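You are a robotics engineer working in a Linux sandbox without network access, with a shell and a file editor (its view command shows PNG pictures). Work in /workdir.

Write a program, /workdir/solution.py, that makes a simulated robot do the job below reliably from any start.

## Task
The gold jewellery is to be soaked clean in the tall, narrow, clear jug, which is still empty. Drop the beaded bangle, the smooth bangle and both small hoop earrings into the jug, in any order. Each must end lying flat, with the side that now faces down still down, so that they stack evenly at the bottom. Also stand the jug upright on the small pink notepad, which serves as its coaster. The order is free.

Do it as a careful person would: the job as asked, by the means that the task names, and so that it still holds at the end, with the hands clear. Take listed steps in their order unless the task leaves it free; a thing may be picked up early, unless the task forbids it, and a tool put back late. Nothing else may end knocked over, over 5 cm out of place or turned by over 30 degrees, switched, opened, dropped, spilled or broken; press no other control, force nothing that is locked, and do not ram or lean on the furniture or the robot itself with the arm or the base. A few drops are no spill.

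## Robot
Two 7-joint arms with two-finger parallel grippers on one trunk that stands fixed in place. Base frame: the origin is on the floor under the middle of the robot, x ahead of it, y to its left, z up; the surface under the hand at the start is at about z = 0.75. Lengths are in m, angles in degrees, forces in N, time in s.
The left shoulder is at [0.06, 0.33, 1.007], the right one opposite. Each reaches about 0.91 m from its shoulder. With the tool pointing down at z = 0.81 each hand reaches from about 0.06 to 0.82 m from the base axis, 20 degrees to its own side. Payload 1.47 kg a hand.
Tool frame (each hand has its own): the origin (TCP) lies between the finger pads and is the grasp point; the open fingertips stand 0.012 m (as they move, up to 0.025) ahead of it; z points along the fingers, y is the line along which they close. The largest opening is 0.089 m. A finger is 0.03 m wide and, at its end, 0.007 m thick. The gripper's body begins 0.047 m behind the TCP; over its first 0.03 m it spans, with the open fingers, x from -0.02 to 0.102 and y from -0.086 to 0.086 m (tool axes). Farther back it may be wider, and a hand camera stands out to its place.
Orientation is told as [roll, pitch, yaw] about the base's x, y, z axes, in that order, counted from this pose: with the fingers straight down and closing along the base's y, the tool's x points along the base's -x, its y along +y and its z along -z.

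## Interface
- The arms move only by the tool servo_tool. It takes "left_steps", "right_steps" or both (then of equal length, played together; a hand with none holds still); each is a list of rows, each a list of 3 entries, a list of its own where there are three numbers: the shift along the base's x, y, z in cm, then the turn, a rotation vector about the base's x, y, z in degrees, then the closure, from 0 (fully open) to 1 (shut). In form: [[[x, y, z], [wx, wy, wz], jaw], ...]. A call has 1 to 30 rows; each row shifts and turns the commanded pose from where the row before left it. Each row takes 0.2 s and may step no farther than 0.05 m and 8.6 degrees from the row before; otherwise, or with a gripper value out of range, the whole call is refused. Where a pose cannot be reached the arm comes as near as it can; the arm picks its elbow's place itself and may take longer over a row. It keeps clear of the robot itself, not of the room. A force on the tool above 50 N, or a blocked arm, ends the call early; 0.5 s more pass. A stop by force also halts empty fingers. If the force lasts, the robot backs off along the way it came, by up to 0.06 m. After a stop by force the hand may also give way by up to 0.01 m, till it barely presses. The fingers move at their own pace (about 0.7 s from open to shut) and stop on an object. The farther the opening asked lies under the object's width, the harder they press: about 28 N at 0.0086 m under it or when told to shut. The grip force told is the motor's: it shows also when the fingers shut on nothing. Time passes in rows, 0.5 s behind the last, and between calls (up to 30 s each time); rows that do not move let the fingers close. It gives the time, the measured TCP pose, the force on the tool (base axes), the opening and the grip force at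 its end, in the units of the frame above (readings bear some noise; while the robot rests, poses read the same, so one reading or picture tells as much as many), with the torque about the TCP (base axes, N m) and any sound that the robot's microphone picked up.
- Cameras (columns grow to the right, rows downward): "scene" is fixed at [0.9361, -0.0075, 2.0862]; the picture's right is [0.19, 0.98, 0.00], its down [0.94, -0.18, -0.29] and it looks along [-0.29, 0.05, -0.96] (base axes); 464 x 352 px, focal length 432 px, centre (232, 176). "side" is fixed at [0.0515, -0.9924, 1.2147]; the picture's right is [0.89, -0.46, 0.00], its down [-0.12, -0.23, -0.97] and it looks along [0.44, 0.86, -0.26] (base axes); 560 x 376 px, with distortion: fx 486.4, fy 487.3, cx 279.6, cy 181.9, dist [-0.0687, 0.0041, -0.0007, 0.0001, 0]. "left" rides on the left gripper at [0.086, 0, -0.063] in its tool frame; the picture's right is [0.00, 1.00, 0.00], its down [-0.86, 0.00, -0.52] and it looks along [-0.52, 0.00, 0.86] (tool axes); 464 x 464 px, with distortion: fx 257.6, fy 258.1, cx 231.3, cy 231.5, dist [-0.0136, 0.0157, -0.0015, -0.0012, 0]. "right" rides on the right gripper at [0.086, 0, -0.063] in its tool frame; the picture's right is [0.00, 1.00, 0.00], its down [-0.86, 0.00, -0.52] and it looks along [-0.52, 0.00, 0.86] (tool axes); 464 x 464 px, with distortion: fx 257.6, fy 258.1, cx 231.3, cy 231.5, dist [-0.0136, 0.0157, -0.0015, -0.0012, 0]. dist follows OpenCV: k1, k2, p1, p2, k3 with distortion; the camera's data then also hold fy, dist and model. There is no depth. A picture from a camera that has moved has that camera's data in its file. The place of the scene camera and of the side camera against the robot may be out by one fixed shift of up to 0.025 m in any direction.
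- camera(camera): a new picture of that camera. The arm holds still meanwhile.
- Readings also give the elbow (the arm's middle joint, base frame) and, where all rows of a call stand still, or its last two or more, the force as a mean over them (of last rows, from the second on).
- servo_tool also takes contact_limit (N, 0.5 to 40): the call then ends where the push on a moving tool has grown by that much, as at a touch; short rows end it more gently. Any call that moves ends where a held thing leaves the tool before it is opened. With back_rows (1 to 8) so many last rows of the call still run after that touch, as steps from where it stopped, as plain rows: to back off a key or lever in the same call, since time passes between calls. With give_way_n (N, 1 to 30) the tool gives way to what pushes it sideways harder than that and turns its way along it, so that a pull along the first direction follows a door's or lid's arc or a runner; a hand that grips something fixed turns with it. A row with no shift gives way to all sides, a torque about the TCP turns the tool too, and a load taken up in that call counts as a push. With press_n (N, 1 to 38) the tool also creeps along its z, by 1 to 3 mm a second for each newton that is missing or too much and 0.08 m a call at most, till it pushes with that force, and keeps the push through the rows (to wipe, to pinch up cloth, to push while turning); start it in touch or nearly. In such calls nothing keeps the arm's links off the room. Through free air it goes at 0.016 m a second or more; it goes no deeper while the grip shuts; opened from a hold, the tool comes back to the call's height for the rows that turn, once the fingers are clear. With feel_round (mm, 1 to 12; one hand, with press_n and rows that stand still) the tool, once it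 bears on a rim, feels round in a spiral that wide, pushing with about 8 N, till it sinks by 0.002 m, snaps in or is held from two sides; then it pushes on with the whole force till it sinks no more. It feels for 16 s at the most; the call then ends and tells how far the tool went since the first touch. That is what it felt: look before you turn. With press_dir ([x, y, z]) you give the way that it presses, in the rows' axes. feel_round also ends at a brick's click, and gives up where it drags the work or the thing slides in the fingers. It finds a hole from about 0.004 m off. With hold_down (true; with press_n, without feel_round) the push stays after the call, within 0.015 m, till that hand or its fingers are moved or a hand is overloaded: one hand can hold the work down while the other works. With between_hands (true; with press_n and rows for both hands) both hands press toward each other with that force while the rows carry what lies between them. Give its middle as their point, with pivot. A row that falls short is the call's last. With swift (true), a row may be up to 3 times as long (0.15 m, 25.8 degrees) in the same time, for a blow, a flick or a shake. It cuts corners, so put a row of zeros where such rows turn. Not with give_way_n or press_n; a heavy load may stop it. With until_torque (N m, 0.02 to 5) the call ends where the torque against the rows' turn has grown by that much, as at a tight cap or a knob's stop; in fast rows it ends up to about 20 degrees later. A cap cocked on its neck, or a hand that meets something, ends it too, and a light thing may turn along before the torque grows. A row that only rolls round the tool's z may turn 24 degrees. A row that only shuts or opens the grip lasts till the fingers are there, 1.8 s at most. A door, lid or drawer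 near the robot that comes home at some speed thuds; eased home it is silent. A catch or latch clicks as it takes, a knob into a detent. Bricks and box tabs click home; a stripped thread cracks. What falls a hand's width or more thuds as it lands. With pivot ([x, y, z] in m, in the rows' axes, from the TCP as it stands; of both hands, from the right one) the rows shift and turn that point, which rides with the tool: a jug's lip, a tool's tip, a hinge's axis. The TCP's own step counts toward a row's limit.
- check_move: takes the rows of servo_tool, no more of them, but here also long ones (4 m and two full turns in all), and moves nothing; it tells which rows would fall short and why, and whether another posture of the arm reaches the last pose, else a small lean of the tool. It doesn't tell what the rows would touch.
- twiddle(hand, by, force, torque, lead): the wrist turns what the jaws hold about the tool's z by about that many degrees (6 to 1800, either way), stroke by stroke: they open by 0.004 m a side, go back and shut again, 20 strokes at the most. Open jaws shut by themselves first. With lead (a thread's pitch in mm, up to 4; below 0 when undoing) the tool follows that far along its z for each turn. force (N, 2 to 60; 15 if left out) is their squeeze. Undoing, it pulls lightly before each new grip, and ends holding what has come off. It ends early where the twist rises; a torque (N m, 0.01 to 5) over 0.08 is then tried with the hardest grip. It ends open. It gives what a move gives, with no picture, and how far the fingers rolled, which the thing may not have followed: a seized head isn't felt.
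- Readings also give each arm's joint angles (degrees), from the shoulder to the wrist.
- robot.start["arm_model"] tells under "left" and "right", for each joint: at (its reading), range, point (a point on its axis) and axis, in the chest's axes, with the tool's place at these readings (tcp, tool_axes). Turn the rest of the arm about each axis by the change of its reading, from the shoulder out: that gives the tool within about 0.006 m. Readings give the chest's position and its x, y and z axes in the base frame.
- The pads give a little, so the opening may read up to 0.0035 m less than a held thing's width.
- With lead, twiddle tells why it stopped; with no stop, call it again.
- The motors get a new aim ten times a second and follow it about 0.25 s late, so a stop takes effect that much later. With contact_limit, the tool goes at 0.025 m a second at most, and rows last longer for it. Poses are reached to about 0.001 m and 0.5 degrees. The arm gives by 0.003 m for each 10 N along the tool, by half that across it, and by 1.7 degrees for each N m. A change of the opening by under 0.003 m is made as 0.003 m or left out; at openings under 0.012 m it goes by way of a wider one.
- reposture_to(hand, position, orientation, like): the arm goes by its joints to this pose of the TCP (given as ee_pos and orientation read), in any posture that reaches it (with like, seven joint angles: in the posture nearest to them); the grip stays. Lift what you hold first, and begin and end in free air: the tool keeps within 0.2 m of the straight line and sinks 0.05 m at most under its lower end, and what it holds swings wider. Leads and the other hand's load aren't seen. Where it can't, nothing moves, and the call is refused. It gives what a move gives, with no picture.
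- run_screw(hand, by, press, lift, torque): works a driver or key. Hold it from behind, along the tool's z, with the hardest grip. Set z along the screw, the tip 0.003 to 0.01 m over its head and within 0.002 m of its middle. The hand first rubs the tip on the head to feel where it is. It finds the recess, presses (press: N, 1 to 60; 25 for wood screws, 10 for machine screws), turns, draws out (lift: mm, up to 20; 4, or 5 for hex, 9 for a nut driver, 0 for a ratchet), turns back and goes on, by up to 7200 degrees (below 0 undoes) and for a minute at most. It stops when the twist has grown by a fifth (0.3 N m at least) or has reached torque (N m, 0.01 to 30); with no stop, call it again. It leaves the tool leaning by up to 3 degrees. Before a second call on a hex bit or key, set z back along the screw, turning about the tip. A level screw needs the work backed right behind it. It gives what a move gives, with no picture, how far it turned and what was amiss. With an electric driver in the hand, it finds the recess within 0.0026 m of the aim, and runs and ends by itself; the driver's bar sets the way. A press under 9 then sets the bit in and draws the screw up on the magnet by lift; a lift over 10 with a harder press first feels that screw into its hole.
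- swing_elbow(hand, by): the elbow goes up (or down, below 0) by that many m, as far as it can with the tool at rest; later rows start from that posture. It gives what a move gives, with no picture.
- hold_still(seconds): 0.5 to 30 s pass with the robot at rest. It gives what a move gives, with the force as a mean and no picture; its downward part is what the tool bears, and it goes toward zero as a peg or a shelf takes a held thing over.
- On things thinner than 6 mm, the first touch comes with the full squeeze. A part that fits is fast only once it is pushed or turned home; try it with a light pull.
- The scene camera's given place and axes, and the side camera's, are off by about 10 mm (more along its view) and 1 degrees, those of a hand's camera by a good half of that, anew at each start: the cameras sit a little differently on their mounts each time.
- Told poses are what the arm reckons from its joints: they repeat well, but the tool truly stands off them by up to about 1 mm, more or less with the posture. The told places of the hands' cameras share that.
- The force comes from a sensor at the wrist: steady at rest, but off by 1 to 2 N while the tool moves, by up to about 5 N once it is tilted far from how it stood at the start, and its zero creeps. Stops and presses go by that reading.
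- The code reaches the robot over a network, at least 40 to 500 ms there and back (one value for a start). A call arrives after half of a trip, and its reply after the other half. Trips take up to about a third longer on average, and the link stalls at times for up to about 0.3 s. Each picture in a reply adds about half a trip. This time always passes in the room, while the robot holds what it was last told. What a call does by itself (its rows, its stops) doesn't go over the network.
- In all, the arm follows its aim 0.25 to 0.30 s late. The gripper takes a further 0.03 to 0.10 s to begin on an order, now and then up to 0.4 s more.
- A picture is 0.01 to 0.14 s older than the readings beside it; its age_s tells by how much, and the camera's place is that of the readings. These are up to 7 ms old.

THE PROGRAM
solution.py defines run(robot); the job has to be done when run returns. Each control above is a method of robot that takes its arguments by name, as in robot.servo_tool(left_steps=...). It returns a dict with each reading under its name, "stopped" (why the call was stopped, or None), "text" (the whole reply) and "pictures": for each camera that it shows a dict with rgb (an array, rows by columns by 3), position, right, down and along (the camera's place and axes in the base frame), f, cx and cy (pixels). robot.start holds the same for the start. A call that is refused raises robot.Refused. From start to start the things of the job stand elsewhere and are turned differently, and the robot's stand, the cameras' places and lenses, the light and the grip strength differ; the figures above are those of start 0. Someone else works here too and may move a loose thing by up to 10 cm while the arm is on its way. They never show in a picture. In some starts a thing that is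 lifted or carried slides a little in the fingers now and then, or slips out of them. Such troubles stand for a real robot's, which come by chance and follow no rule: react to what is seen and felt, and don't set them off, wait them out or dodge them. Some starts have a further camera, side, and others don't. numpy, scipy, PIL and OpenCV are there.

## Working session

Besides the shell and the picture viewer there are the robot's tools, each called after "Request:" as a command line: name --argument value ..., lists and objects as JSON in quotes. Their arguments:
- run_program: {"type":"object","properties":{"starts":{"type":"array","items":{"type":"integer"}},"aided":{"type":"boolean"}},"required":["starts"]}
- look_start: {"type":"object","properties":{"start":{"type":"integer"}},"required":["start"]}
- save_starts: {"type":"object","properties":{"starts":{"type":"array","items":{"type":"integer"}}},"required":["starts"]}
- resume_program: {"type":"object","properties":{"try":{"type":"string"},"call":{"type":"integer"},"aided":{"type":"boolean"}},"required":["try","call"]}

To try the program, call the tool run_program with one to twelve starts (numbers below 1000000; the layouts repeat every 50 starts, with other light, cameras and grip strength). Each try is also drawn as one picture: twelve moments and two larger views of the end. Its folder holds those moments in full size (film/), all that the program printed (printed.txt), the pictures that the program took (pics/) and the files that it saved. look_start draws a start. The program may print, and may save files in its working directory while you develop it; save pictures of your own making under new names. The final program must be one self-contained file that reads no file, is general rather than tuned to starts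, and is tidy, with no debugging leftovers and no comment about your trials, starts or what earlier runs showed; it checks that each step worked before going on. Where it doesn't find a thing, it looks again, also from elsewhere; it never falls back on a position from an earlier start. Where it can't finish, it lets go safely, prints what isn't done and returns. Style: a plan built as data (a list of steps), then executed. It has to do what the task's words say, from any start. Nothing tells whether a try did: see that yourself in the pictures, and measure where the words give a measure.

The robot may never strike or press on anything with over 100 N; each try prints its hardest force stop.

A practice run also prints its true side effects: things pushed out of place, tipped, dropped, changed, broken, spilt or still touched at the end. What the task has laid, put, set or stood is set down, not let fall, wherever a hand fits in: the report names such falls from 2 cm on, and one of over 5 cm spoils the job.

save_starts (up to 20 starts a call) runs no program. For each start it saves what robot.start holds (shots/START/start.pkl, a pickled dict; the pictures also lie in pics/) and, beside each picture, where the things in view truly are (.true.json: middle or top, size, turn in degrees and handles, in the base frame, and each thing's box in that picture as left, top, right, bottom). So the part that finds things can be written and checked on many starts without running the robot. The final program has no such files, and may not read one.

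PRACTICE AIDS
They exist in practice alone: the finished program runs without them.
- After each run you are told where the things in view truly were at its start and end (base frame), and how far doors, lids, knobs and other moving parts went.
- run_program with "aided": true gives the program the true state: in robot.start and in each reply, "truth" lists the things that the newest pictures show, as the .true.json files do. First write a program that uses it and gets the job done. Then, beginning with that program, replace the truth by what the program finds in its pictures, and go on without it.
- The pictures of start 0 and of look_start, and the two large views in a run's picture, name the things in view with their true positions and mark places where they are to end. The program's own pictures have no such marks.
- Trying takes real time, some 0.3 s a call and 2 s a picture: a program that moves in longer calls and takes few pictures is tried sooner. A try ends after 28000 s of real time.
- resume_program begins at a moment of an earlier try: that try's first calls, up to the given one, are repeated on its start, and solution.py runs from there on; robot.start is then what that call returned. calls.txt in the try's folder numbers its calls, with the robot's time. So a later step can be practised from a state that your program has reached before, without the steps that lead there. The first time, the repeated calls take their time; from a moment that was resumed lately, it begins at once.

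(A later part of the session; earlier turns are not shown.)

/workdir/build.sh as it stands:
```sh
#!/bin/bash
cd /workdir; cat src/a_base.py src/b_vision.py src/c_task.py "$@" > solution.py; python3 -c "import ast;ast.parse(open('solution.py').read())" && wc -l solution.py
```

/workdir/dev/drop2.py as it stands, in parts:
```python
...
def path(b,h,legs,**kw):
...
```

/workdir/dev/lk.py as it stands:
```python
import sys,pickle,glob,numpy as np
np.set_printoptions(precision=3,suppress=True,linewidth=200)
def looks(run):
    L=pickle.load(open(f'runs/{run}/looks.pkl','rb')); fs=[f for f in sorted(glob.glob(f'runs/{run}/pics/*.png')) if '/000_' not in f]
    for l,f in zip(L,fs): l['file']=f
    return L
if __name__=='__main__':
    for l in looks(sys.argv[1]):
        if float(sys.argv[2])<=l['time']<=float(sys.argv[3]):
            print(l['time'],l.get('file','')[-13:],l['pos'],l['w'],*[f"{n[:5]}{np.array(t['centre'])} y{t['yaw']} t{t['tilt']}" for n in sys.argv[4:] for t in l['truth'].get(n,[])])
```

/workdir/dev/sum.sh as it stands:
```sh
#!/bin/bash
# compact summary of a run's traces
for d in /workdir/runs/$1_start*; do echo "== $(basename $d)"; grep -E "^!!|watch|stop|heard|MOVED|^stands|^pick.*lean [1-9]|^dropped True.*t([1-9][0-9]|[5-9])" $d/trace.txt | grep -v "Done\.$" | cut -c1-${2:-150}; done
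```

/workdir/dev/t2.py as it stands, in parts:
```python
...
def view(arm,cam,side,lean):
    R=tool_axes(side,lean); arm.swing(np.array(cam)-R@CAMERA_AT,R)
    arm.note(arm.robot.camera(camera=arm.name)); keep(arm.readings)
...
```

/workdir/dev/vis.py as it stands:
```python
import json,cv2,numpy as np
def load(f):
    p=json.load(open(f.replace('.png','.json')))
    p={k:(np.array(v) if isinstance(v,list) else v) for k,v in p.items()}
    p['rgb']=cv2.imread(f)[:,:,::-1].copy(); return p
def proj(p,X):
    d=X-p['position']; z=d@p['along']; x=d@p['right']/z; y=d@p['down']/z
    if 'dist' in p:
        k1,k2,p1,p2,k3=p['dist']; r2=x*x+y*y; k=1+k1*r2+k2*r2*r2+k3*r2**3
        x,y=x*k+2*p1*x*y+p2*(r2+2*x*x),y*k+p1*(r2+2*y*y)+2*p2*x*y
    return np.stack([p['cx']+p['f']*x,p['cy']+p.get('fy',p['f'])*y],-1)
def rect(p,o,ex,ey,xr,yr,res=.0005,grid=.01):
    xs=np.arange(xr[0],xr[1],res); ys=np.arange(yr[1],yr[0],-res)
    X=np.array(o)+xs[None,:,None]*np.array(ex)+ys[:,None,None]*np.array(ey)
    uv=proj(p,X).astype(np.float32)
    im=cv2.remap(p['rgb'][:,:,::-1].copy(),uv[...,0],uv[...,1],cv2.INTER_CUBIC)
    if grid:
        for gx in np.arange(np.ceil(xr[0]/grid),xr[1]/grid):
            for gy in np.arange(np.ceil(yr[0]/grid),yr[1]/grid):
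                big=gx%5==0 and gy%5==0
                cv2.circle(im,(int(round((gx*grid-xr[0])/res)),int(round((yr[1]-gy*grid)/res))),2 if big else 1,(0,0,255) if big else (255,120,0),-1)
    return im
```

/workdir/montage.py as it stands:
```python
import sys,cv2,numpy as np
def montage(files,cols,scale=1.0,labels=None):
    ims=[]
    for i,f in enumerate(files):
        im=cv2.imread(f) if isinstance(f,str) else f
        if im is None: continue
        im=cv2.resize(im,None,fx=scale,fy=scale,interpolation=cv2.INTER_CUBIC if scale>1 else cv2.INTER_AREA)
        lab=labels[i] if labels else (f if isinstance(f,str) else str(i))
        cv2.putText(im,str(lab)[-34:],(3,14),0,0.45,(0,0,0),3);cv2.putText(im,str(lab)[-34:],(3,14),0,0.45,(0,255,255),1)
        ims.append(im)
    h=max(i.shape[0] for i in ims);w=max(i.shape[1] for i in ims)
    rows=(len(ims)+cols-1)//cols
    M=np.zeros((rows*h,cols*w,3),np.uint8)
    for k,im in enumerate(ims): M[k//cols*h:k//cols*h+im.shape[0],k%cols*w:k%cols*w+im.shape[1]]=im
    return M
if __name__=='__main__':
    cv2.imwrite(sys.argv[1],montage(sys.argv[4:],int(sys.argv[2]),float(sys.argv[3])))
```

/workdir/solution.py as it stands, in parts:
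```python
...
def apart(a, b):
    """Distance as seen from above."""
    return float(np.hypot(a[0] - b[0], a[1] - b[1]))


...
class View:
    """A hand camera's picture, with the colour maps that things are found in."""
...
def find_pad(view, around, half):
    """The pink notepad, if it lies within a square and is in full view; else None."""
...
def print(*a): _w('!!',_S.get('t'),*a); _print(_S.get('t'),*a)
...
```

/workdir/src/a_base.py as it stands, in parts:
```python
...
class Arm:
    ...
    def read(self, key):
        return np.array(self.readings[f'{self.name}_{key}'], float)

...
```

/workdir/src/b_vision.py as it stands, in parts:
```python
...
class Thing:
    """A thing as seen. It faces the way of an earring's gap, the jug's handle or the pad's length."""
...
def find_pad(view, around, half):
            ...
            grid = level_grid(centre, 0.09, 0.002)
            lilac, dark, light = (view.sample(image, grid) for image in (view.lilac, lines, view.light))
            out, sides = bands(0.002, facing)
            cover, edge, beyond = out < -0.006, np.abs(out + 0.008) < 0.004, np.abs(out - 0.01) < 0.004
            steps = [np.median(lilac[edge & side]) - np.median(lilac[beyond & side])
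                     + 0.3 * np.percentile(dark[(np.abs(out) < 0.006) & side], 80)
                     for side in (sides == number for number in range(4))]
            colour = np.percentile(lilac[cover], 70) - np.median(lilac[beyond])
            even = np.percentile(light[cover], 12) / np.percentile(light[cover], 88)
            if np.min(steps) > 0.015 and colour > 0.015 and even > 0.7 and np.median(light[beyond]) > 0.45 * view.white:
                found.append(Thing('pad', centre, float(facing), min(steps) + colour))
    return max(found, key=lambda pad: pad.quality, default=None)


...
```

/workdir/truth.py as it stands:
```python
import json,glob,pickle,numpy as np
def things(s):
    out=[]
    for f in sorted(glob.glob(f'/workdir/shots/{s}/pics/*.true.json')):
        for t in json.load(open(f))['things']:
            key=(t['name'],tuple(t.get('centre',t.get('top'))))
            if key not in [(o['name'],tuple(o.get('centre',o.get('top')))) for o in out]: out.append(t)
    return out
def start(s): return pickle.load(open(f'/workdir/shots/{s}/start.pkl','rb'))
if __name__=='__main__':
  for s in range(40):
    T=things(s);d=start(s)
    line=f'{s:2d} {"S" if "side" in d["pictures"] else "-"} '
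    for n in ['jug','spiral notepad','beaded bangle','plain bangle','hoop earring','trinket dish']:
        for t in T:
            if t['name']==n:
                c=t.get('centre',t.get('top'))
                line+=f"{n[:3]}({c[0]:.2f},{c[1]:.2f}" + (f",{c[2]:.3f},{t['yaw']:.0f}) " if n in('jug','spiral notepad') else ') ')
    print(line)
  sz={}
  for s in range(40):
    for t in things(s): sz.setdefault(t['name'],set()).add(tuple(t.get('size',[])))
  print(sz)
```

```bash
cd /workdir; head -24 runs/045_start109/trace.txt | cut -c1-170; echo; head -22 runs/045_start139/trace.txt | cut -c1-190; dev/sum.sh 045 130 | grep -vE "^stands|watch"; cat dev/p2.py
```

```text
survey t 25.4 views 3 ['b3(-0,-0)', 's3(-0,-0)', 'h3(0,-1)', 'h3(-1,-1)'] jug [0.492 0.051] -52 pad [0.863 0.273]
  jug right [0.492 0.051] err -0,0 1 q1.00 gold 0
!! 34.6 bring the jug within reach: there is no way to move the jug to a free place
survey t 86.3 views 3 ['b3(-0,-0)', 's3(-0,-0)', 'h3(0,-0)', 'h3(-1,-1)'] jug [0.492 0.051] -52 pad [ 0.803 -0.03 ]
  jug left [0.492 0.051] err -0,1 0 q1.00 gold 0
pick hoop earring [0.677 0.299] left side 160 lean 0 cost 0.529 t 93.8
  sight ba 1,-1 seen 1,-1 -4 tilt 0 ho q0.89 post 0.010
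  sight ba 1,-0 seen 2,-0 -7 tilt 0 ho q0.94 post 0.012
  touch 3,-6,138 /10 F [-0.6  0.   0.4] tq [ 0.   -0.03  0.01]
  touch -60,12,11 /10 F [-0.5 -0.1  0.8] tq [ 0.02 -0.08  0.  ]
  grip 36.0/27.7 36.4/2.4 z 0.7747 Fz 0.0
  held t 128.9 F 2.9 off 1,-0,0 err 1,0,-0 true tilt 0 from jug 184,248,-192
  held t 139.9 F 2.3 off 1,-0,0 err -0,0,-0 true tilt 0 from jug 20,5,38
  held t 142.6 F 2.6 off 1,-0,0 err 1,1,-0 true tilt 0 from jug 21,4,4
  jug left [0.492 0.051] err 0,0 0 q1.00 gold 324
dropped True t 150.6 h(26,7,2)t0 seen 27,7 beads 0.004
pick hoop earring [0.533 0.22 ] left side 30 lean 0 cost 0.002 t 150.6
  sight ba -1,-1 seen -1,-1 -4 tilt 0 ho q0.85 post 0.013
  sight ba -1,-1 seen -1,-1 -5 tilt 0 ho q0.93 post 0.089
  touch -1,-0,5 /10 F [0.3 0.  0.5] tq [0.01 0.01 0.  ]
  grip 36.0/27.6 36.0/2.2 z 0.7745 Fz 2.7
  held t 181.8 F 2.4 off 1,0,-0 err -0,-0,1 true tilt 0 from jug 41,168,-194
  held t 187.6 F 2.1 off 0,0,-0 err -0,-0,-0 true tilt 0 from jug -20,-4,38
  held t 191.1 F 2.4 off 1,-0,0 err -1,-0,-0 true tilt 0 from jug -21,-6,4

survey t 25.1 views 3 ['b3(0,1)', 's3(-0,-0)', 'h3(2,-1)', 'h3(0,-3)'] jug [ 0.541 -0.133] 42 pad [ 0.885 -0.153]
  jug right [ 0.533 -0.129] err -1,-1 0 q0.94 gold 0
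  watch 42.2 true 1,1 find ('1,2', np.float64(0.91)) rim 1,2
  unloaded -0.1
  load t 54.5 8.1 w 6.0 tq [ 0.33 -0.12 -0.  ] true tilt 4 [0.546, -0.108, 0.879]
  carry stop 57.7 [ 0.5329 -0.0645  0.9773] [-0.2 -0.2 -8.3] [0.35 0.17 0.  ] 0.006 3 [0.564, -0.103, 0.874] stopped in row 11 (right hand): the force on the tool changed by as much as was 
  down True 0.9603
!! 63.8 bring the jug within reach: the jug slipped in the fingers
survey t 86.7 views 3 ['b3(0,0)', 's3(-0,-0)', 'h3(1,-1)', 'h3(1,-2)'] jug [ 0.537 -0.102] 8 pad [ 0.87  -0.153]
  jug right [ 0.537 -0.101] err -0,-0 0 q0.99 gold 0
  watch 106.2 true 0,0 find ('0,2', np.float64(0.97)) rim -0,2
  unloaded -0.3
  load t 118.0 8.1 w 6.0 tq [-0.3   0.04  0.01] true tilt 3 [0.562, -0.091, 0.882]
  carry stop 127.7 [ 0.5892 -0.0914  0.9779] [ 0.   0.1 -7.9] [-0.14 -0.31 -0.01] 0.006 4 [0.55, -0.081, 0.878] stopped in row 4 (right hand): the force on the tool changed by as much as was
  down True 0.9575
!! 134.0 bring the jug within reach: the jug slipped in the fingers
survey t 154.9 views 3 ['b3(-1,0)', 's3(-0,-0)', 'h3(1,-0)', 'h3(2,-2)'] jug [ 0.567 -0.064] -119 pad [ 0.87  -0.153]
  jug left [ 0.567 -0.064] err -1,-0 0 q1.00 gold 0
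pick hoop earring [0.656 0.115] left side -20 lean 0 cost 0.000 t 163.4
  sight ba 1,-0 seen 1,-0 -3 tilt 0 ho q0.86 post 0.013
  sight ba 1,-0 seen 0,-1 -6 tilt 0 ho q0.89 post 0.093
  touch 3,-1,4 /10 F [-0.4  0.1  0.7] tq [0.03 0.04 0.01]
== 045_start102
== 045_start106
== 045_start109
!! 34.6 bring the jug within reach: there is no way to move the jug to a free place
   stop 277.9 left stopped in row 1 (left hand): the held thing left the tool; the comman [0.4967 0.3126 0.7696]
== 045_start132
== 045_start133
   stop 156.2 left stopped in row 1 (left hand): the held thing left the tool; the comman [0.4337 0.3188 0.7693]
== 045_start134
pick smooth bangle [0.254 0.366] left side -120 lean 12 cost 0.658 t 179.2
== 045_start135
== 045_start136
   stop 189.4 left stopped in row 1 (left hand): the held thing left the tool; the comman [0.6474 0.239  0.7671]
== 045_start137
== 045_start138
== 045_start139
  carry stop 57.7 [ 0.5329 -0.0645  0.9773] [-0.2 -0.2 -8.3] [0.35 0.17 0.  ] 0.006 3 [0.564, -0.103, 0.874] stopped in row 11 (ri
!! 63.8 bring the jug within reach: the jug slipped in the fingers
  carry stop 127.7 [ 0.5892 -0.0914  0.9779] [ 0.   0.1 -7.9] [-0.14 -0.31 -0.01] 0.006 4 [0.55, -0.081, 0.878] stopped in row 4 (
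!! 134.0 bring the jug within reach: the jug slipped in the fingers
   stop 193.7 left stopped in row 1 (left hand): the held thing left the tool; the comman [0.6557 0.1144 0.7746]
   stop 343.6 left stopped in row 1 (left hand): the held thing left the tool; the comman [0.544  0.1528 0.7698]
== 045_start179
   stop 216.8 left stopped in row 1 (left hand): the held thing left the tool; the comman [0.4657 0.2858 0.7696]
import sys,glob,time,pickle; sys.path[:0]=['/workdir','/workdir/dev']
from truth import things,start
exec(open('src/a_base.py').read()+open('src/b_vision.py').read()+open('src/c_task.py').read())
K={'hoop earring':EARRING,'plain bangle':SMOOTH,'beaded bangle':BEADED}
rng=np.random.default_rng(int(sys.argv[1]))
for s in range(40):
    class R: start=start(s)
    j=Job(R); T=things(s)
    j.free.intrusion=lambda h:(lambda p:np.zeros(p.shape[:-1]))
    j.pieces=[Thing(K[t['name']],np.array(t['centre']),t['yaw']) for t in T if t['name'] in K]
    t=[t for t in T if t['name']=='water jug'][0]; j.jug=Thing('jug',at_height(t['centre'],RIM_Z)-.024*heading(t['yaw']),t['yaw'])
    j.pad=Thing('pad',np.array([t for t in T if t['name']=='spiral notepad'][0]['centre']))
    if int(sys.argv[1]):
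        th=[j.jug,j.jug,j.pad][rng.integers(3)]; th.centre=th.centre+.09*heading(rng.uniform(0,360)); j.jug.facing=rng.uniform(-180,180)
    t=time.time(); h=j.jug_is_handy(); line=f'{s} {h} {j.jug.centre[:2].round(2)} {j.jug.facing:.0f} pad {j.pad.centre[:2].round(2)} R{apart(j.pad.centre,j.right.shoulder):.3f}'
    if not h:
        j.inspect_jug=lambda *a:None; j.free.add=lambda v:None; A=[]; j.move_by_rim=lambda arm,p:A.append(arm.name[0])
        try: j.stage_jug(); line+=f' {A}-> {j.jug.centre[:2].round(2)} {j.jug.facing:.0f} {time.time()-t:.1f}s {j.jug_is_handy()}'
        except StepFailed as e: line+=f' {e} {time.time()-t:.1f}s'
    line+=f' room {j.room_at_pieces(j.jug).min():.3f} '
    for p in j.pieces:
        k=j.plan_pick(p); setattr(k,'cost',j.pick_cost(p,k,j.free.intrusion(j.flat_things()+[(j.jug.centre,.075)]))) if k else 0
        if not k or k.cost>.07: line+=f'{p.kind.name[0]}{p.centre[:2].round(2)} '+(f'{k.arm.name[0]} {bearing(k.axes[:,0]):.0f}/{np.degrees(np.arcsin(k.axes[2,0])):.0f} c{k.cost:.2f}; ' if k else 'None ')
    print(line)
```

```bash
cd /workdir && cat > dev/pad2.py <<'EOF'
import sys,glob,numpy as np,pickle
sys.path.insert(0,'.'); sys.path.insert(0,'dev')
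import solution as S
from lk import looks
from vis import load
from multiprocessing import Pool
def one(d):
    run=d[5:]
    try: L=looks(run)
    except Exception: return []
    T=[l['truth']['spiral notepad'][0] for l in L if 'spiral notepad' in l['truth']]
    if not T: return []
    c=np.array(T[0]['centre']); out=[]
    for k,l in enumerate(L):
        if l['eye'][2]<1.19 or l['arm']!='left' and l['eye'][2]<1.24: continue
        v=S.View(load(l['file']),np.zeros(6)); p=S.find_pad(v,[.72,-.03],.32)
        out.append((run,k,l['file'],None if p is None else (round(S.apart(p.centre,c),3),round(p.quality,3),p.centre[:2].round(3))))
    return out
if __name__=='__main__':
    R=Pool(2).map(one,sorted(glob.glob('runs/04[0-9]_start*')))
    pickle.dump(R,open('dev/pad2.pkl','wb'))
    A=[r for x in R for r in x]
    good=[r[3][1] for r in A if r[3] and r[3][0]<.03]
    print(len(A),len(good),np.percentile(good,[0,5,25,50,100]))
    for x in R:
        if any(r[3] and r[3][0]>=.03 for r in x): print(x[0][0],[(r[1],r[3]) for r in x if r[3]][:8])
    print('first view misses',[x[0][0] for x in R if x and not any(r[3] and r[3][0]<.03 for r in x[:3])])
EOF
OMP_NUM_THREADS=1 python3 dev/pad2.py 2>&1 | grep -v Warn | cut -c1-400; P=runs/045_start109/pics; python3 montage.py m.png 3 1.2 $P/005_left.png $P/008_left.png $P/011_left.png
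```

```text
398 213 [0.036 0.063 0.099 0.158 0.319]
045_start109 [(0, (0.311, np.float32(0.116), array([0.863, 0.273]))), (2, (0.005, np.float32(0.087), array([ 0.802, -0.033]))), (4, (0.001, np.float32(0.076), array([ 0.807, -0.032]))), (6, (0.007, np.float32(0.083), array([ 0.8  , -0.032])))]
first view misses [][ WARN:0@0.025] global loadsave.cpp:275 findDecoder imread_('runs/045_start109/pics/005_left.png'): can't open/read file: check file path/integrity
[ WARN:0@0.025] global loadsave.cpp:275 findDecoder imread_('runs/045_start109/pics/008_left.png'): can't open/read file: check file path/integrity
[ WARN:0@0.025] global loadsave.cpp:275 findDecoder imread_('runs/045_start109/pics/011_left.png'): can't open/read file: check file path/integrity
Traceback (most recent call last):
  File "/workdir/montage.py", line 17, in <module>
    cv2.imwrite(sys.argv[1],montage(sys.argv[4:],int(sys.argv[2]),float(sys.argv[3])))
                            ~~~~~~~^^^^^^^^^^^^^^^^^^^^^^^^^^^^^^^^^^^^^^^^^^^^^^^^^^
  File "/workdir/montage.py", line 11, in montage
    h=max(i.shape[0] for i in ims);w=max(i.shape[1] for i in ims)
ValueError: max() iterable argument is empty
```

View /workdir/m.png

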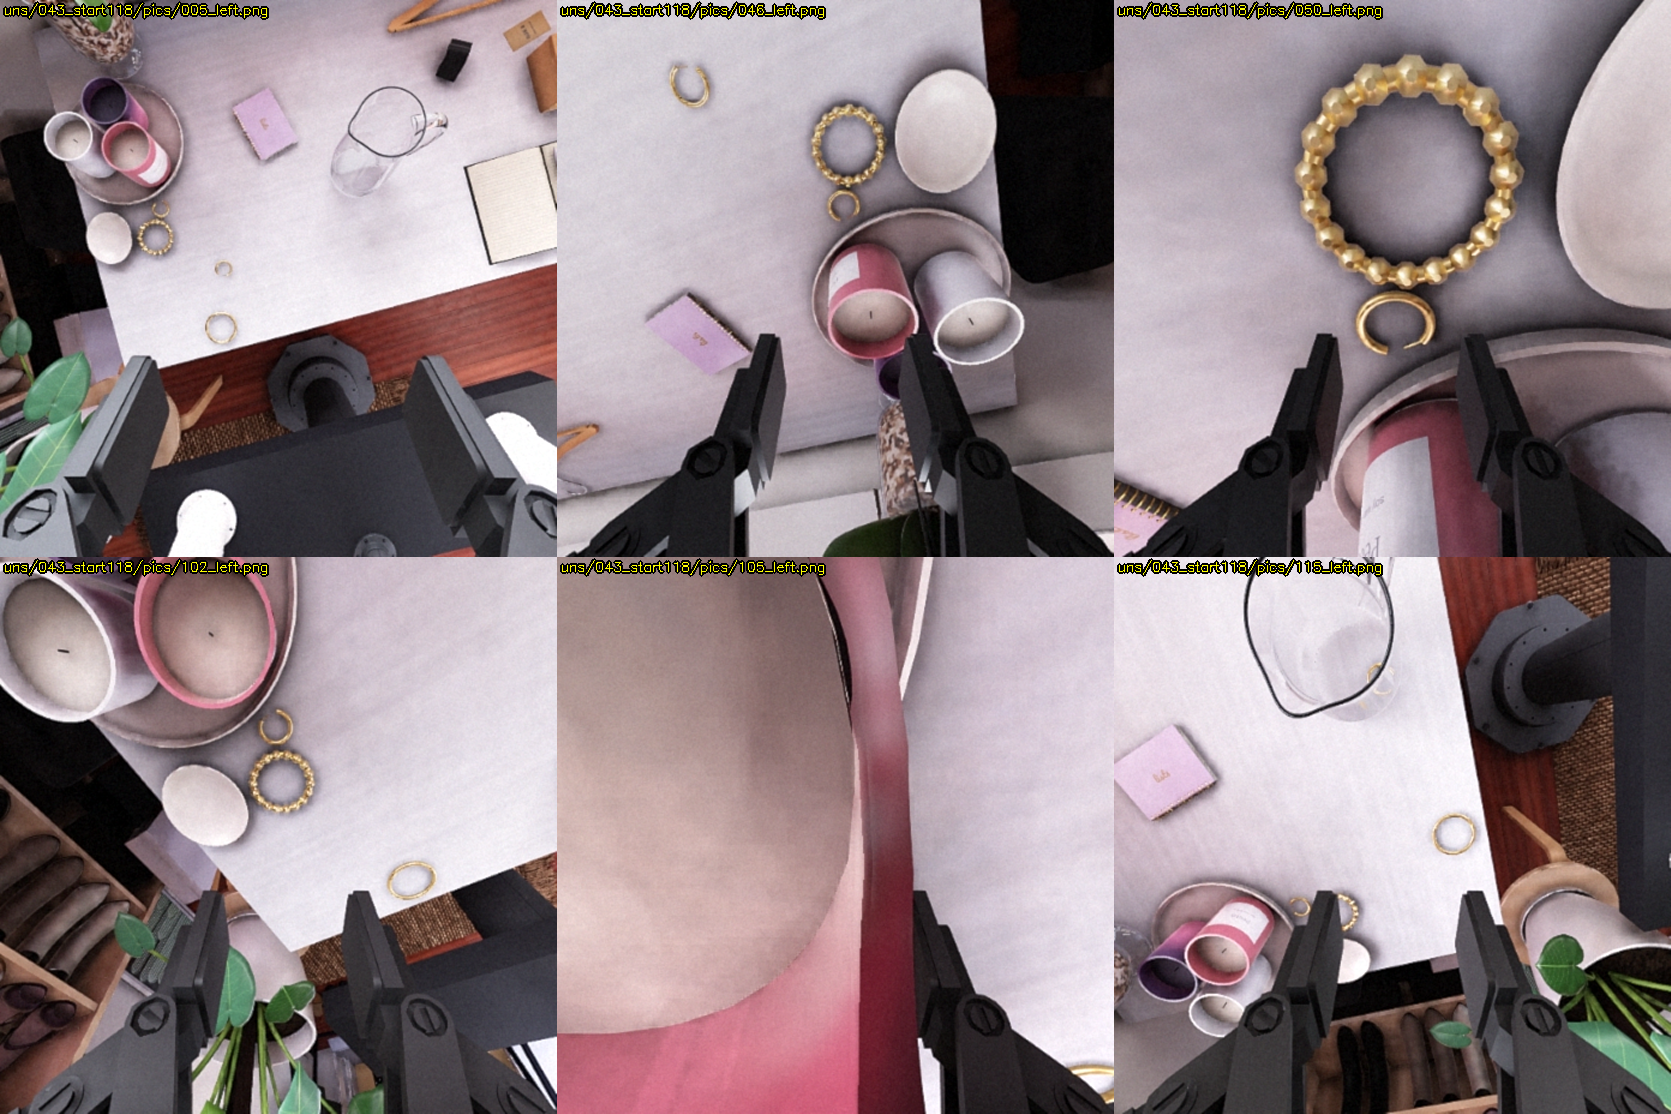

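```bash
cd /workdir && F=$(ls runs/045_start109/pics/*_left.png | grep -v 000_ | head -3); python3 montage.py m.png 3 1.2 $F; python3 - <<'EOF'
import sys; sys.path[:0]=['.','dev']
from truth import things
import numpy as np
P=np.array([[t for t in things(s) if t['name']=='spiral notepad'][0]['centre'] for s in range(40) if any(t['name']=='spiral notepad' for t in things(s))])
print(len(P),P.min(0),P.max(0))
EOF
```

```text
40 [ 0.605 -0.202  0.754] [0.914 0.144 0.754]
```

View /workdir/m.png

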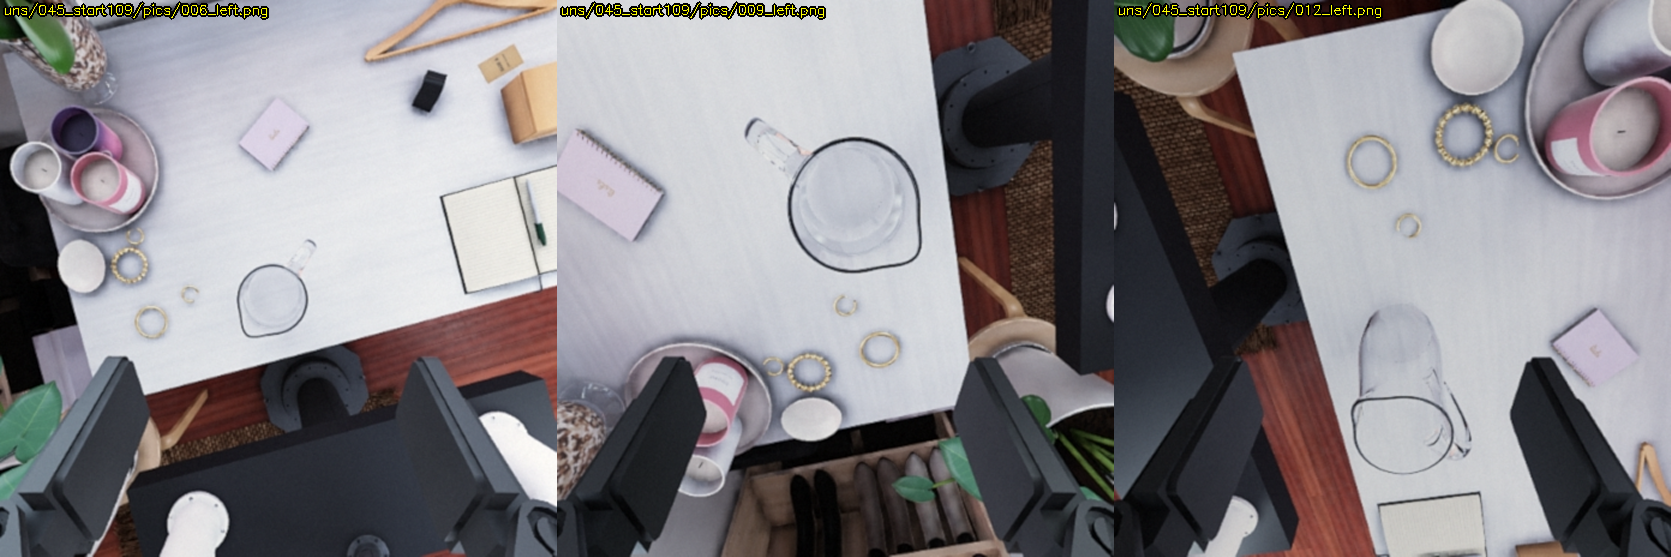

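```bash
cd /workdir && cat > dev/pad3.py <<'EOF'
import sys,glob,numpy as np,pickle
sys.path.insert(0,'.'); sys.path.insert(0,'dev')
src=open('src/a_base.py').read()+open('src/b_vision.py').read()
src=src.replace("            if np.min(steps) > 0.015 and colour","            C.append(dict(c=centre,step=np.min(steps),colour=colour,even=even,bey=np.median(light[beyond])/view.white,spread=np.percentile(lilac[cover],90)-np.percentile(lilac[cover],10),beyeven=np.percentile(light[beyond],15)/np.percentile(light[beyond],85),beylil=np.percentile(lilac[beyond],90)-np.percentile(lilac[beyond],10),li=np.median(light[cover])/np.median(light[beyond])))\n            if np.min(steps) > 0.015 and colour")
C=[]; exec(src)
from lk import looks
from vis import load
from multiprocessing import Pool
def one(d):
    run=d[5:]
    try: L=looks(run)
    except Exception: return []
    T=[l['truth']['spiral notepad'][0] for l in L if 'spiral notepad' in l['truth']]
    if not T: return []
    c=np.array(T[0]['centre']); out=[]
    for k,l in enumerate(L):
        if l['eye'][2]<1.19 or l['arm']!='left' and l['eye'][2]<1.24: continue
        C.clear(); v=View(load(l['file']),np.zeros(6)); p=find_pad(v,[.72,-.03],.32)
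        out+=[dict(x,run=run,k=k,true=apart(x['c'],c)<.03) for x in C]
    return out
if __name__=='__main__':
    R=[x for r in Pool(2).map(one,sorted(glob.glob('runs/04[0-9]_start*'))) for x in r]
    pickle.dump(R,open('dev/pad3.pkl','wb'))
EOF
OMP_NUM_THREADS=1 python3 dev/pad3.py 2>&1 | grep -v Warn | tail -3; python3 - <<'EOF'
import pickle,numpy as np
np.set_printoptions(precision=3,suppress=True)
R=pickle.load(open('/workdir/dev/pad3.pkl','rb'))
ok=lambda x:x['step']>.015 and x['colour']>.015 and x['even']>.7 and x['bey']>.45
near=lambda x:x['step']>.008 and x['colour']>.01 and x['even']>.55 and x['bey']>.35
T=[x for x in R if x['true'] and ok(x)]; F=[x for x in R if not x['true'] and near(x)]
print(len(T),len(F))
for k in 'step colour even bey spread beyeven beylil li'.split():
    print(k,np.percentile([x[k] for x in T],[0,2,10,50,90,98,100]))
print('spread/colour',np.percentile([x['spread']/x['colour'] for x in T],[0,2,10,50,90,98,100]))
for x in F[:30]: print(x['run'],x['k'],x['c'][:2],ok(x),{k:round(float(x[k]),3) for k in 'step colour even bey spread beyeven beylil li'.split()})
EOF
```

```text
214 68
step [0.017 0.02  0.034 0.075 0.119 0.14  0.158]
colour [0.016 0.022 0.037 0.084 0.129 0.14  0.167]
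even [0.733 0.838 0.89  0.96  0.984 0.989 0.992]
bey [0.502 0.627 0.649 0.804 0.936 0.968 0.996]
spread [0.005 0.009 0.01  0.022 0.057 0.079 0.106]
beyeven [0.075 0.216 0.598 0.776 0.881 0.903 0.909]
beylil [0.008 0.011 0.013 0.024 0.047 0.069 0.084]
li [0.946 1.01  1.028 1.1   1.219 1.286 1.539]
spread/colour [0.075 0.115 0.149 0.318 0.657 0.893 1.39 ]
040_start33 1 [0.945 0.226] False {'step': 0.027, 'colour': 0.049, 'even': 0.632, 'bey': 0.445, 'spread': 0.228, 'beyeven': 0.37, 'beylil': 0.098, 'li': 1.008}
040_start35 0 [0.799 0.275] False {'step': 0.02, 'colour': 0.086, 'even': 0.641, 'bey': 0.758, 'spread': 0.26, 'beyeven': 0.397, 'beylil': 0.152, 'li': 0.996}
040_start35 1 [0.785 0.28 ] False {'step': 0.028, 'colour': 0.185, 'even': 0.592, 'bey': 0.71, 'spread': 0.257, 'beyeven': 0.149, 'beylil': 0.189, 'li': 1.062}
040_start35 2 [0.692 0.355] False {'step': 0.046, 'colour': 0.074, 'even': 0.593, 'bey': 0.677, 'spread': 0.09, 'beyeven': 0.499, 'beylil': 0.093, 'li': 0.786}
040_start35 12 [0.803 0.275] False {'step': 0.023, 'colour': 0.088, 'even': 0.655, 'bey': 0.778, 'spread': 0.26, 'beyeven': 0.395, 'beylil': 0.161, 'li': 0.979}
040_start35 13 [0.786 0.28 ] False {'step': 0.034, 'colour': 0.185, 'even': 0.584, 'bey': 0.727, 'spread': 0.234, 'beyeven': 0.151, 'beylil': 0.191, 'li': 1.049}
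040_start35 14 [0.692 0.353] False {'step': 0.048, 'colour': 0.074, 'even': 0.592, 'bey': 0.674, 'spread': 0.097, 'beyeven': 0.483, 'beylil': 0.094, 'li': 0.779}
040_start35 22 [0.797 0.274] False {'step': 0.021, 'colour': 0.078, 'even': 0.668, 'bey': 0.776, 'spread': 0.256, 'beyeven': 0.396, 'beylil': 0.171, 'li': 1.001}
040_start35 23 [0.849 0.301] False {'step': 0.028, 'colour': 0.29, 'even': 0.603, 'bey': 0.448, 'spread': 0.302, 'beyeven': 0.244, 'beylil': 0.161, 'li': 1.429}
040_start35 24 [0.692 0.353] False {'step': 0.046, 'colour': 0.075, 'even': 0.591, 'bey': 0.684, 'spread': 0.095, 'beyeven': 0.483, 'beylil': 0.092, 'li': 0.771}
040_start35 25 [0.832 0.29 ] False {'step': 0.015, 'colour': 0.136, 'even': 0.657, 'bey': 0.713, 'spread': 0.229, 'beyeven': 0.569, 'beylil': 0.265, 'li': 0.91}
040_start35 35 [0.794 0.272] False {'step': 0.026, 'colour': 0.077, 'even': 0.681, 'bey': 0.763, 'spread': 0.256, 'beyeven': 0.45, 'beylil': 0.181, 'li': 1.023}
040_start35 36 [0.85 0.3 ] False {'step': 0.032, 'colour': 0.274, 'even': 0.594, 'bey': 0.467, 'spread': 0.292, 'beyeven': 0.242, 'beylil': 0.148, 'li': 1.376}
040_start35 40 [0.804 0.272] False {'step': 0.055, 'colour': 0.061, 'even': 0.696, 'bey': 0.81, 'spread': 0.29, 'beyeven': 0.436, 'beylil': 0.273, 'li': 0.979}
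040_start35 40 [0.749 0.272] False {'step': 0.017, 'colour': 0.074, 'even': 0.664, 'bey': 0.794, 'spread': 0.202, 'beyeven': 0.725, 'beylil': 0.292, 'li': 1.088}
040_start35 48 [0.799 0.275] False {'step': 0.019, 'colour': 0.087, 'even': 0.65, 'bey': 0.78, 'spread': 0.259, 'beyeven': 0.392, 'beylil': 0.153, 'li': 0.99}
040_start35 50 [0.692 0.355] False {'step': 0.051, 'colour': 0.074, 'even': 0.582, 'bey': 0.683, 'spread': 0.091, 'beyeven': 0.499, 'beylil': 0.095, 'li': 0.778}
040_start35 53 [0.753 0.272] False {'step': 0.017, 'colour': 0.082, 'even': 0.641, 'bey': 0.801, 'spread': 0.174, 'beyeven': 0.705, 'beylil': 0.262, 'li': 1.076}
040_start35 64 [0.801 0.275] False {'step': 0.024, 'colour': 0.084, 'even': 0.656, 'bey': 0.778, 'spread': 0.267, 'beyeven': 0.385, 'beylil': 0.147, 'li': 0.994}
040_start35 65 [0.785 0.28 ] False {'step': 0.022, 'colour': 0.181, 'even': 0.615, 'bey': 0.772, 'spread': 0.258, 'beyeven': 0.166, 'beylil': 0.19, 'li': 1.062}
040_start35 66 [0.692 0.355] False {'step': 0.045, 'colour': 0.074, 'even': 0.581, 'bey': 0.678, 'spread': 0.089, 'beyeven': 0.487, 'beylil': 0.094, 'li': 0.786}
040_start35 69 [0.804 0.272] False {'step': 0.047, 'colour': 0.063, 'even': 0.684, 'bey': 0.813, 'spread': 0.303, 'beyeven': 0.451, 'beylil': 0.273, 'li': 0.977}
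040_start35 74 [0.803 0.275] False {'step': 0.02, 'colour': 0.077, 'even': 0.663, 'bey': 0.788, 'spread': 0.263, 'beyeven': 0.41, 'beylil': 0.153, 'li': 0.982}
040_start35 75 [0.785 0.28 ] False {'step': 0.018, 'colour': 0.178, 'even': 0.616, 'bey': 0.769, 'spread': 0.262, 'beyeven': 0.169, 'beylil': 0.18, 'li': 1.054}
040_start35 84 [0.803 0.277] False {'step': 0.022, 'colour': 0.1, 'even': 0.64, 'bey': 0.778, 'spread': 0.262, 'beyeven': 0.362, 'beylil': 0.146, 'li': 0.983}
040_start35 85 [0.782 0.28 ] False {'step': 0.024, 'colour': 0.121, 'even': 0.614, 'bey': 0.766, 'spread': 0.181, 'beyeven': 0.153, 'beylil': 0.132, 'li': 1.067}
040_start56 0 [0.961 0.362] False {'step': 0.013, 'colour': 0.055, 'even': 0.637, 'bey': 0.379, 'spread': 0.027, 'beyeven': 0.522, 'beylil': 0.111, 'li': 1.358}
040_start56 41 [0.963 0.364] False {'step': 0.01, 'colour': 0.055, 'even': 0.599, 'bey': 0.379, 'spread': 0.026, 'beyeven': 0.511, 'beylil': 0.108, 'li': 1.354}
040_start56 50 [0.967 0.366] False {'step': 0.01, 'colour': 0.056, 'even': 0.582, 'bey': 0.379, 'spread': 0.04, 'beyeven': 0.504, 'beylil': 0.131, 'li': 1.294}
040_start59 1 [0.763 0.31 ] False {'step': 0.034, 'colour': 0.047, 'even': 0.605, 'bey': 0.598, 'spread': 0.179, 'beyeven': 0.432, 'beylil': 0.086, 'li': 1.366}
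```

```bash
cd /workdir && python3 - <<'EOF'
import pickle,numpy as np
np.set_printoptions(precision=3,suppress=True)
R=pickle.load(open('/workdir/dev/pad3.pkl','rb'))
ok=lambda x:x['step']>.015 and x['colour']>.015 and x['even']>.7 and x['bey']>.45
near=lambda x:x['step']>.008 and x['colour']>.01 and x['even']>.55 and x['bey']>.35
T=[x for x in R if x['true'] and ok(x)]; F=[x for x in R if not x['true'] and near(x)]
f=lambda x:(x['run'],x['k'],x['c'][:2],{k:round(float(x[k]),3) for k in 'step colour even spread beyeven beylil li'.split()})
print([f(x) for x in F if ok(x)])
for k in 'even spread beylil beyeven'.split(): print(k,np.percentile([x[k] for x in F],[0,2,10,50,90,98,100]))
for x in T:
    if x['even']<.86 or x['spread']>.08 or x['beylil']>.07: print(*f(x))
print('F low spread', [f(x) for x in F if x['spread']+x['beylil']<.17])
print(np.percentile([x['spread']+x['beylil'] for x in T],[50,90,98,100]))
EOF
```

```text
[('045_start109', 0, array([0.863, 0.273]), {'step': 0.036, 'colour': 0.081, 'even': 0.703, 'spread': 0.227, 'beyeven': 0.52, 'beylil': 0.096, 'li': 1.003})]
even [0.551 0.553 0.574 0.613 0.668 0.693 0.703]
spread [0.026 0.03  0.058 0.145 0.277 0.301 0.303]
beylil [0.037 0.05  0.06  0.097 0.239 0.277 0.292]
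beyeven [0.145 0.149 0.209 0.428 0.565 0.691 0.725]
040_start52 1 [0.809 0.012] {'step': 0.114, 'colour': 0.137, 'even': 0.931, 'spread': 0.03, 'beyeven': 0.533, 'beylil': 0.084, 'li': 1.079}
040_start56 52 [0.607 0.068] {'step': 0.02, 'colour': 0.085, 'even': 0.733, 'spread': 0.076, 'beyeven': 0.643, 'beylil': 0.074, 'li': 0.946}
042_start14 50 [0.813 0.025] {'step': 0.04, 'colour': 0.138, 'even': 0.859, 'spread': 0.073, 'beyeven': 0.656, 'beylil': 0.07, 'li': 1.042}
042_start14 58 [0.813 0.025] {'step': 0.042, 'colour': 0.136, 'even': 0.864, 'spread': 0.074, 'beyeven': 0.68, 'beylil': 0.072, 'li': 1.042}
042_start14 66 [0.813 0.025] {'step': 0.041, 'colour': 0.137, 'even': 0.855, 'spread': 0.073, 'beyeven': 0.677, 'beylil': 0.074, 'li': 1.043}
042_start17 1 [0.831 0.12 ] {'step': 0.026, 'colour': 0.125, 'even': 0.838, 'spread': 0.106, 'beyeven': 0.663, 'beylil': 0.03, 'li': 1.141}
043_start105 41 [ 0.645 -0.148] {'step': 0.027, 'colour': 0.098, 'even': 0.747, 'spread': 0.086, 'beyeven': 0.155, 'beylil': 0.049, 'li': 1.163}
043_start107 2 [ 0.769 -0.038] {'step': 0.017, 'colour': 0.114, 'even': 0.767, 'spread': 0.056, 'beyeven': 0.075, 'beylil': 0.04, 'li': 1.539}
043_start110 2 [ 0.608 -0.11 ] {'step': 0.043, 'colour': 0.097, 'even': 0.839, 'spread': 0.087, 'beyeven': 0.351, 'beylil': 0.037, 'li': 0.983}
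044_start125 0 [ 0.89  -0.008] {'step': 0.11, 'colour': 0.12, 'even': 0.842, 'spread': 0.038, 'beyeven': 0.81, 'beylil': 0.017, 'li': 1.188}
044_start125 6 [ 0.892 -0.008] {'step': 0.104, 'colour': 0.12, 'even': 0.845, 'spread': 0.032, 'beyeven': 0.791, 'beylil': 0.019, 'li': 1.175}
044_start129 46 [ 0.817 -0.025] {'step': 0.04, 'colour': 0.047, 'even': 0.834, 'spread': 0.035, 'beyeven': 0.807, 'beylil': 0.034, 'li': 1.072}
045_start135 2 [0.817 0.095] {'step': 0.152, 'colour': 0.167, 'even': 0.891, 'spread': 0.088, 'beyeven': 0.716, 'beylil': 0.021, 'li': 1.141}
F low spread [('040_start56', 0, array([0.961, 0.362]), {'step': 0.013, 'colour': 0.055, 'even': 0.637, 'spread': 0.027, 'beyeven': 0.522, 'beylil': 0.111, 'li': 1.358}), ('040_start56', 41, array([0.963, 0.364]), {'step': 0.01, 'colour': 0.055, 'even': 0.599, 'spread': 0.026, 'beyeven': 0.511, 'beylil': 0.108, 'li': 1.354}), ('042_start12', 1, array([0.742, 0.292]), {'step': 0.01, 'colour': 0.024, 'even': 0.551, 'spread': 0.074, 'beyeven': 0.541, 'beylil': 0.085, 'li': 0.694}), ('042_start14', 1, array([0.917, 0.24 ]), {'step': 0.02, 'colour': 0.029, 'even': 0.637, 'spread': 0.036, 'beyeven': 0.271, 'beylil': 0.064, 'li': 1.023}), ('042_start14', 52, array([0.917, 0.241]), {'step': 0.017, 'colour': 0.031, 'even': 0.655, 'spread': 0.035, 'beyeven': 0.277, 'beylil': 0.056, 'li': 1.021}), ('042_start14', 60, array([0.917, 0.242]), {'step': 0.009, 'colour': 0.029, 'even': 0.62, 'spread': 0.038, 'beyeven': 0.272, 'beylil': 0.063, 'li': 0.994}), ('042_start23', 7, array([0.79 , 0.252]), {'step': 0.033, 'colour': 0.08, 'even': 0.566, 'spread': 0.089, 'beyeven': 0.561, 'beylil': 0.079, 'li': 1.124}), ('043_start105', 5, array([0.9  , 0.235]), {'step': 0.011, 'colour': 0.045, 'even': 0.62, 'spread': 0.06, 'beyeven': 0.273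, 'beylil': 0.059, 'li': 1.038}), ('043_start113', 1, array([0.959, 0.292]), {'step': 0.011, 'colour': 0.032, 'even': 0.557, 'spread': 0.062, 'beyeven': 0.283, 'beylil': 0.088, 'li': 0.807}), ('044_start105', 1, array([0.9  , 0.235]), {'step': 0.018, 'colour': 0.04, 'even': 0.605, 'spread': 0.062, 'beyeven': 0.27, 'beylil': 0.063, 'li': 1.028}), ('044_start129', 47, array([0.82 , 0.404]), {'step': 0.028, 'colour': 0.045, 'even': 0.67, 'spread': 0.055, 'beyeven': 0.209, 'beylil': 0.067, 'li': 1.263}), ('045_start139', 1, array([0.79 , 0.235]), {'step': 0.023, 'colour': 0.032, 'even': 0.579, 'spread': 0.111, 'beyeven': 0.412, 'beylil': 0.05, 'li': 1.434}), ('045_start139', 6, array([0.79 , 0.235]), {'step': 0.018, 'colour': 0.029, 'even': 0.588, 'spread': 0.111, 'beyeven': 0.46, 'beylil': 0.053, 'li': 1.431}), ('045_start139', 11, array([0.79 , 0.235]), {'step': 0.022, 'colour': 0.033, 'even': 0.585, 'spread': 0.111, 'beyeven': 0.409, 'beylil': 0.05, 'li': 1.425})]
[0.048 0.105 0.136 0.149]
```

```bash
cd /workdir && python3 - <<'EOF'
p='src/b_vision.py'; s=open(p).read()
old=s[s.index("            even = np.percentile(light[cover], 12)"):s.index("                found.append(Thing('pad'")]
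new='''            even = (np.percentile(light[cover], 12) > 0.77 * np.percentile(light[cover], 88)
                    and np.ptp(np.percentile(lilac[cover], [10, 90])) < 0.15)
            if np.min(steps) > 0.015 and colour > 0.015 and even and np.median(light[beyond]) > 0.45 * view.white:
'''
s=s.replace(old,new)
open(p,'w').write(s)
EOF
./build.sh dev/trace.py; cat > dev/pad4.py <<'EOF'
import sys,glob,numpy as np,pickle
sys.path.insert(0,'.'); sys.path.insert(0,'dev')
import solution as S
from lk import looks
from vis import load
for d in sorted(glob.glob('runs/04[2-9]_start*')):
    run=d[5:]; L=looks(run)
    T=[l['truth']['spiral notepad'][0] for l in L if 'spiral notepad' in l['truth']]
    c=np.array(T[0]['centre']); o=[]
    for l in L:
        if l['arm']=='right' and abs(l['eye'][2]-1.16)<.006:
            v=S.View(load(l['file']),L[-1]['mount'] if L[-1]['arm']=='right' else l['mount']); p=S.find_pad(v,c,.12)
            o.append(None if p is None else (int(S.apart(p.centre,c)*1000),round(float(p.quality),2)))
    print(run[:3]+run[9:],o[:3],end='; ')
EOF
python3 dev/pad4.py 2>&1 | grep -v Warn
```

```text
1474 solution.py
04211 [(3, 0.09)]; 04212 [(2, 0.1)]; 04214 [(3, 0.3)]; 04215 [(2, 0.22)]; 04216 [(2, 0.26)]; 04217 [(3, 0.29)]; 04220 [(3, 0.24)]; 04221 [(2, 0.31)]; 04223 [(0, 0.19)]; 04224 [(3, 0.3), (3, 0.31)]; 04226 [(3, 0.27)]; 04235 [(0, 0.16)]; 043100 [(3, 0.25)]; 043101 [(3, 0.28)]; 043103 [(2, 0.4)]; 043104 [(3, 0.4)]; 043105 [(2, 0.23), (2, 0.22)]; 043107 [(2, 0.28)]; 043108 [(0, 0.11)]; 04311 [(5, 0.09)]; 043110 [(2, 0.23)]; 043113 [(2, 0.3)]; 043118 [(2, 0.32)]; 04314 [(3, 0.3)]; 044101 [(3, 0.26)]; 044105 [(2, 0.21)]; 044118 [(3, 0.33)]; 044119 [(3, 0.21)]; 044122 [(0, 0.27)]; 044125 [(7, 0.29)]; 044127 [(3, 0.33)]; 044128 [(5, 0.2)]; 044129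 [(0, 0.25), (2, 0.25)]; 044130 [(2, 0.13)]; 044131 [(0, 0.21)]; 04468 [(3, 0.35)]; 045102 [(5, 0.36)]; 045106 [(2, 0.21)]; 045109 [(2, 0.22)]; 045132 [(2, 0.4)]; 045133 [(2, 0.24)]; 045134 [(2, 0.33)]; 045135 [(3, 0.36)]; 045136 [(0, 0.23)]; 045137 [(3, 0.14)]; 045138 [(5, 0.3)]; 045139 [(5, 0.3)]; 045179 [(2, 0.25)]; 
```

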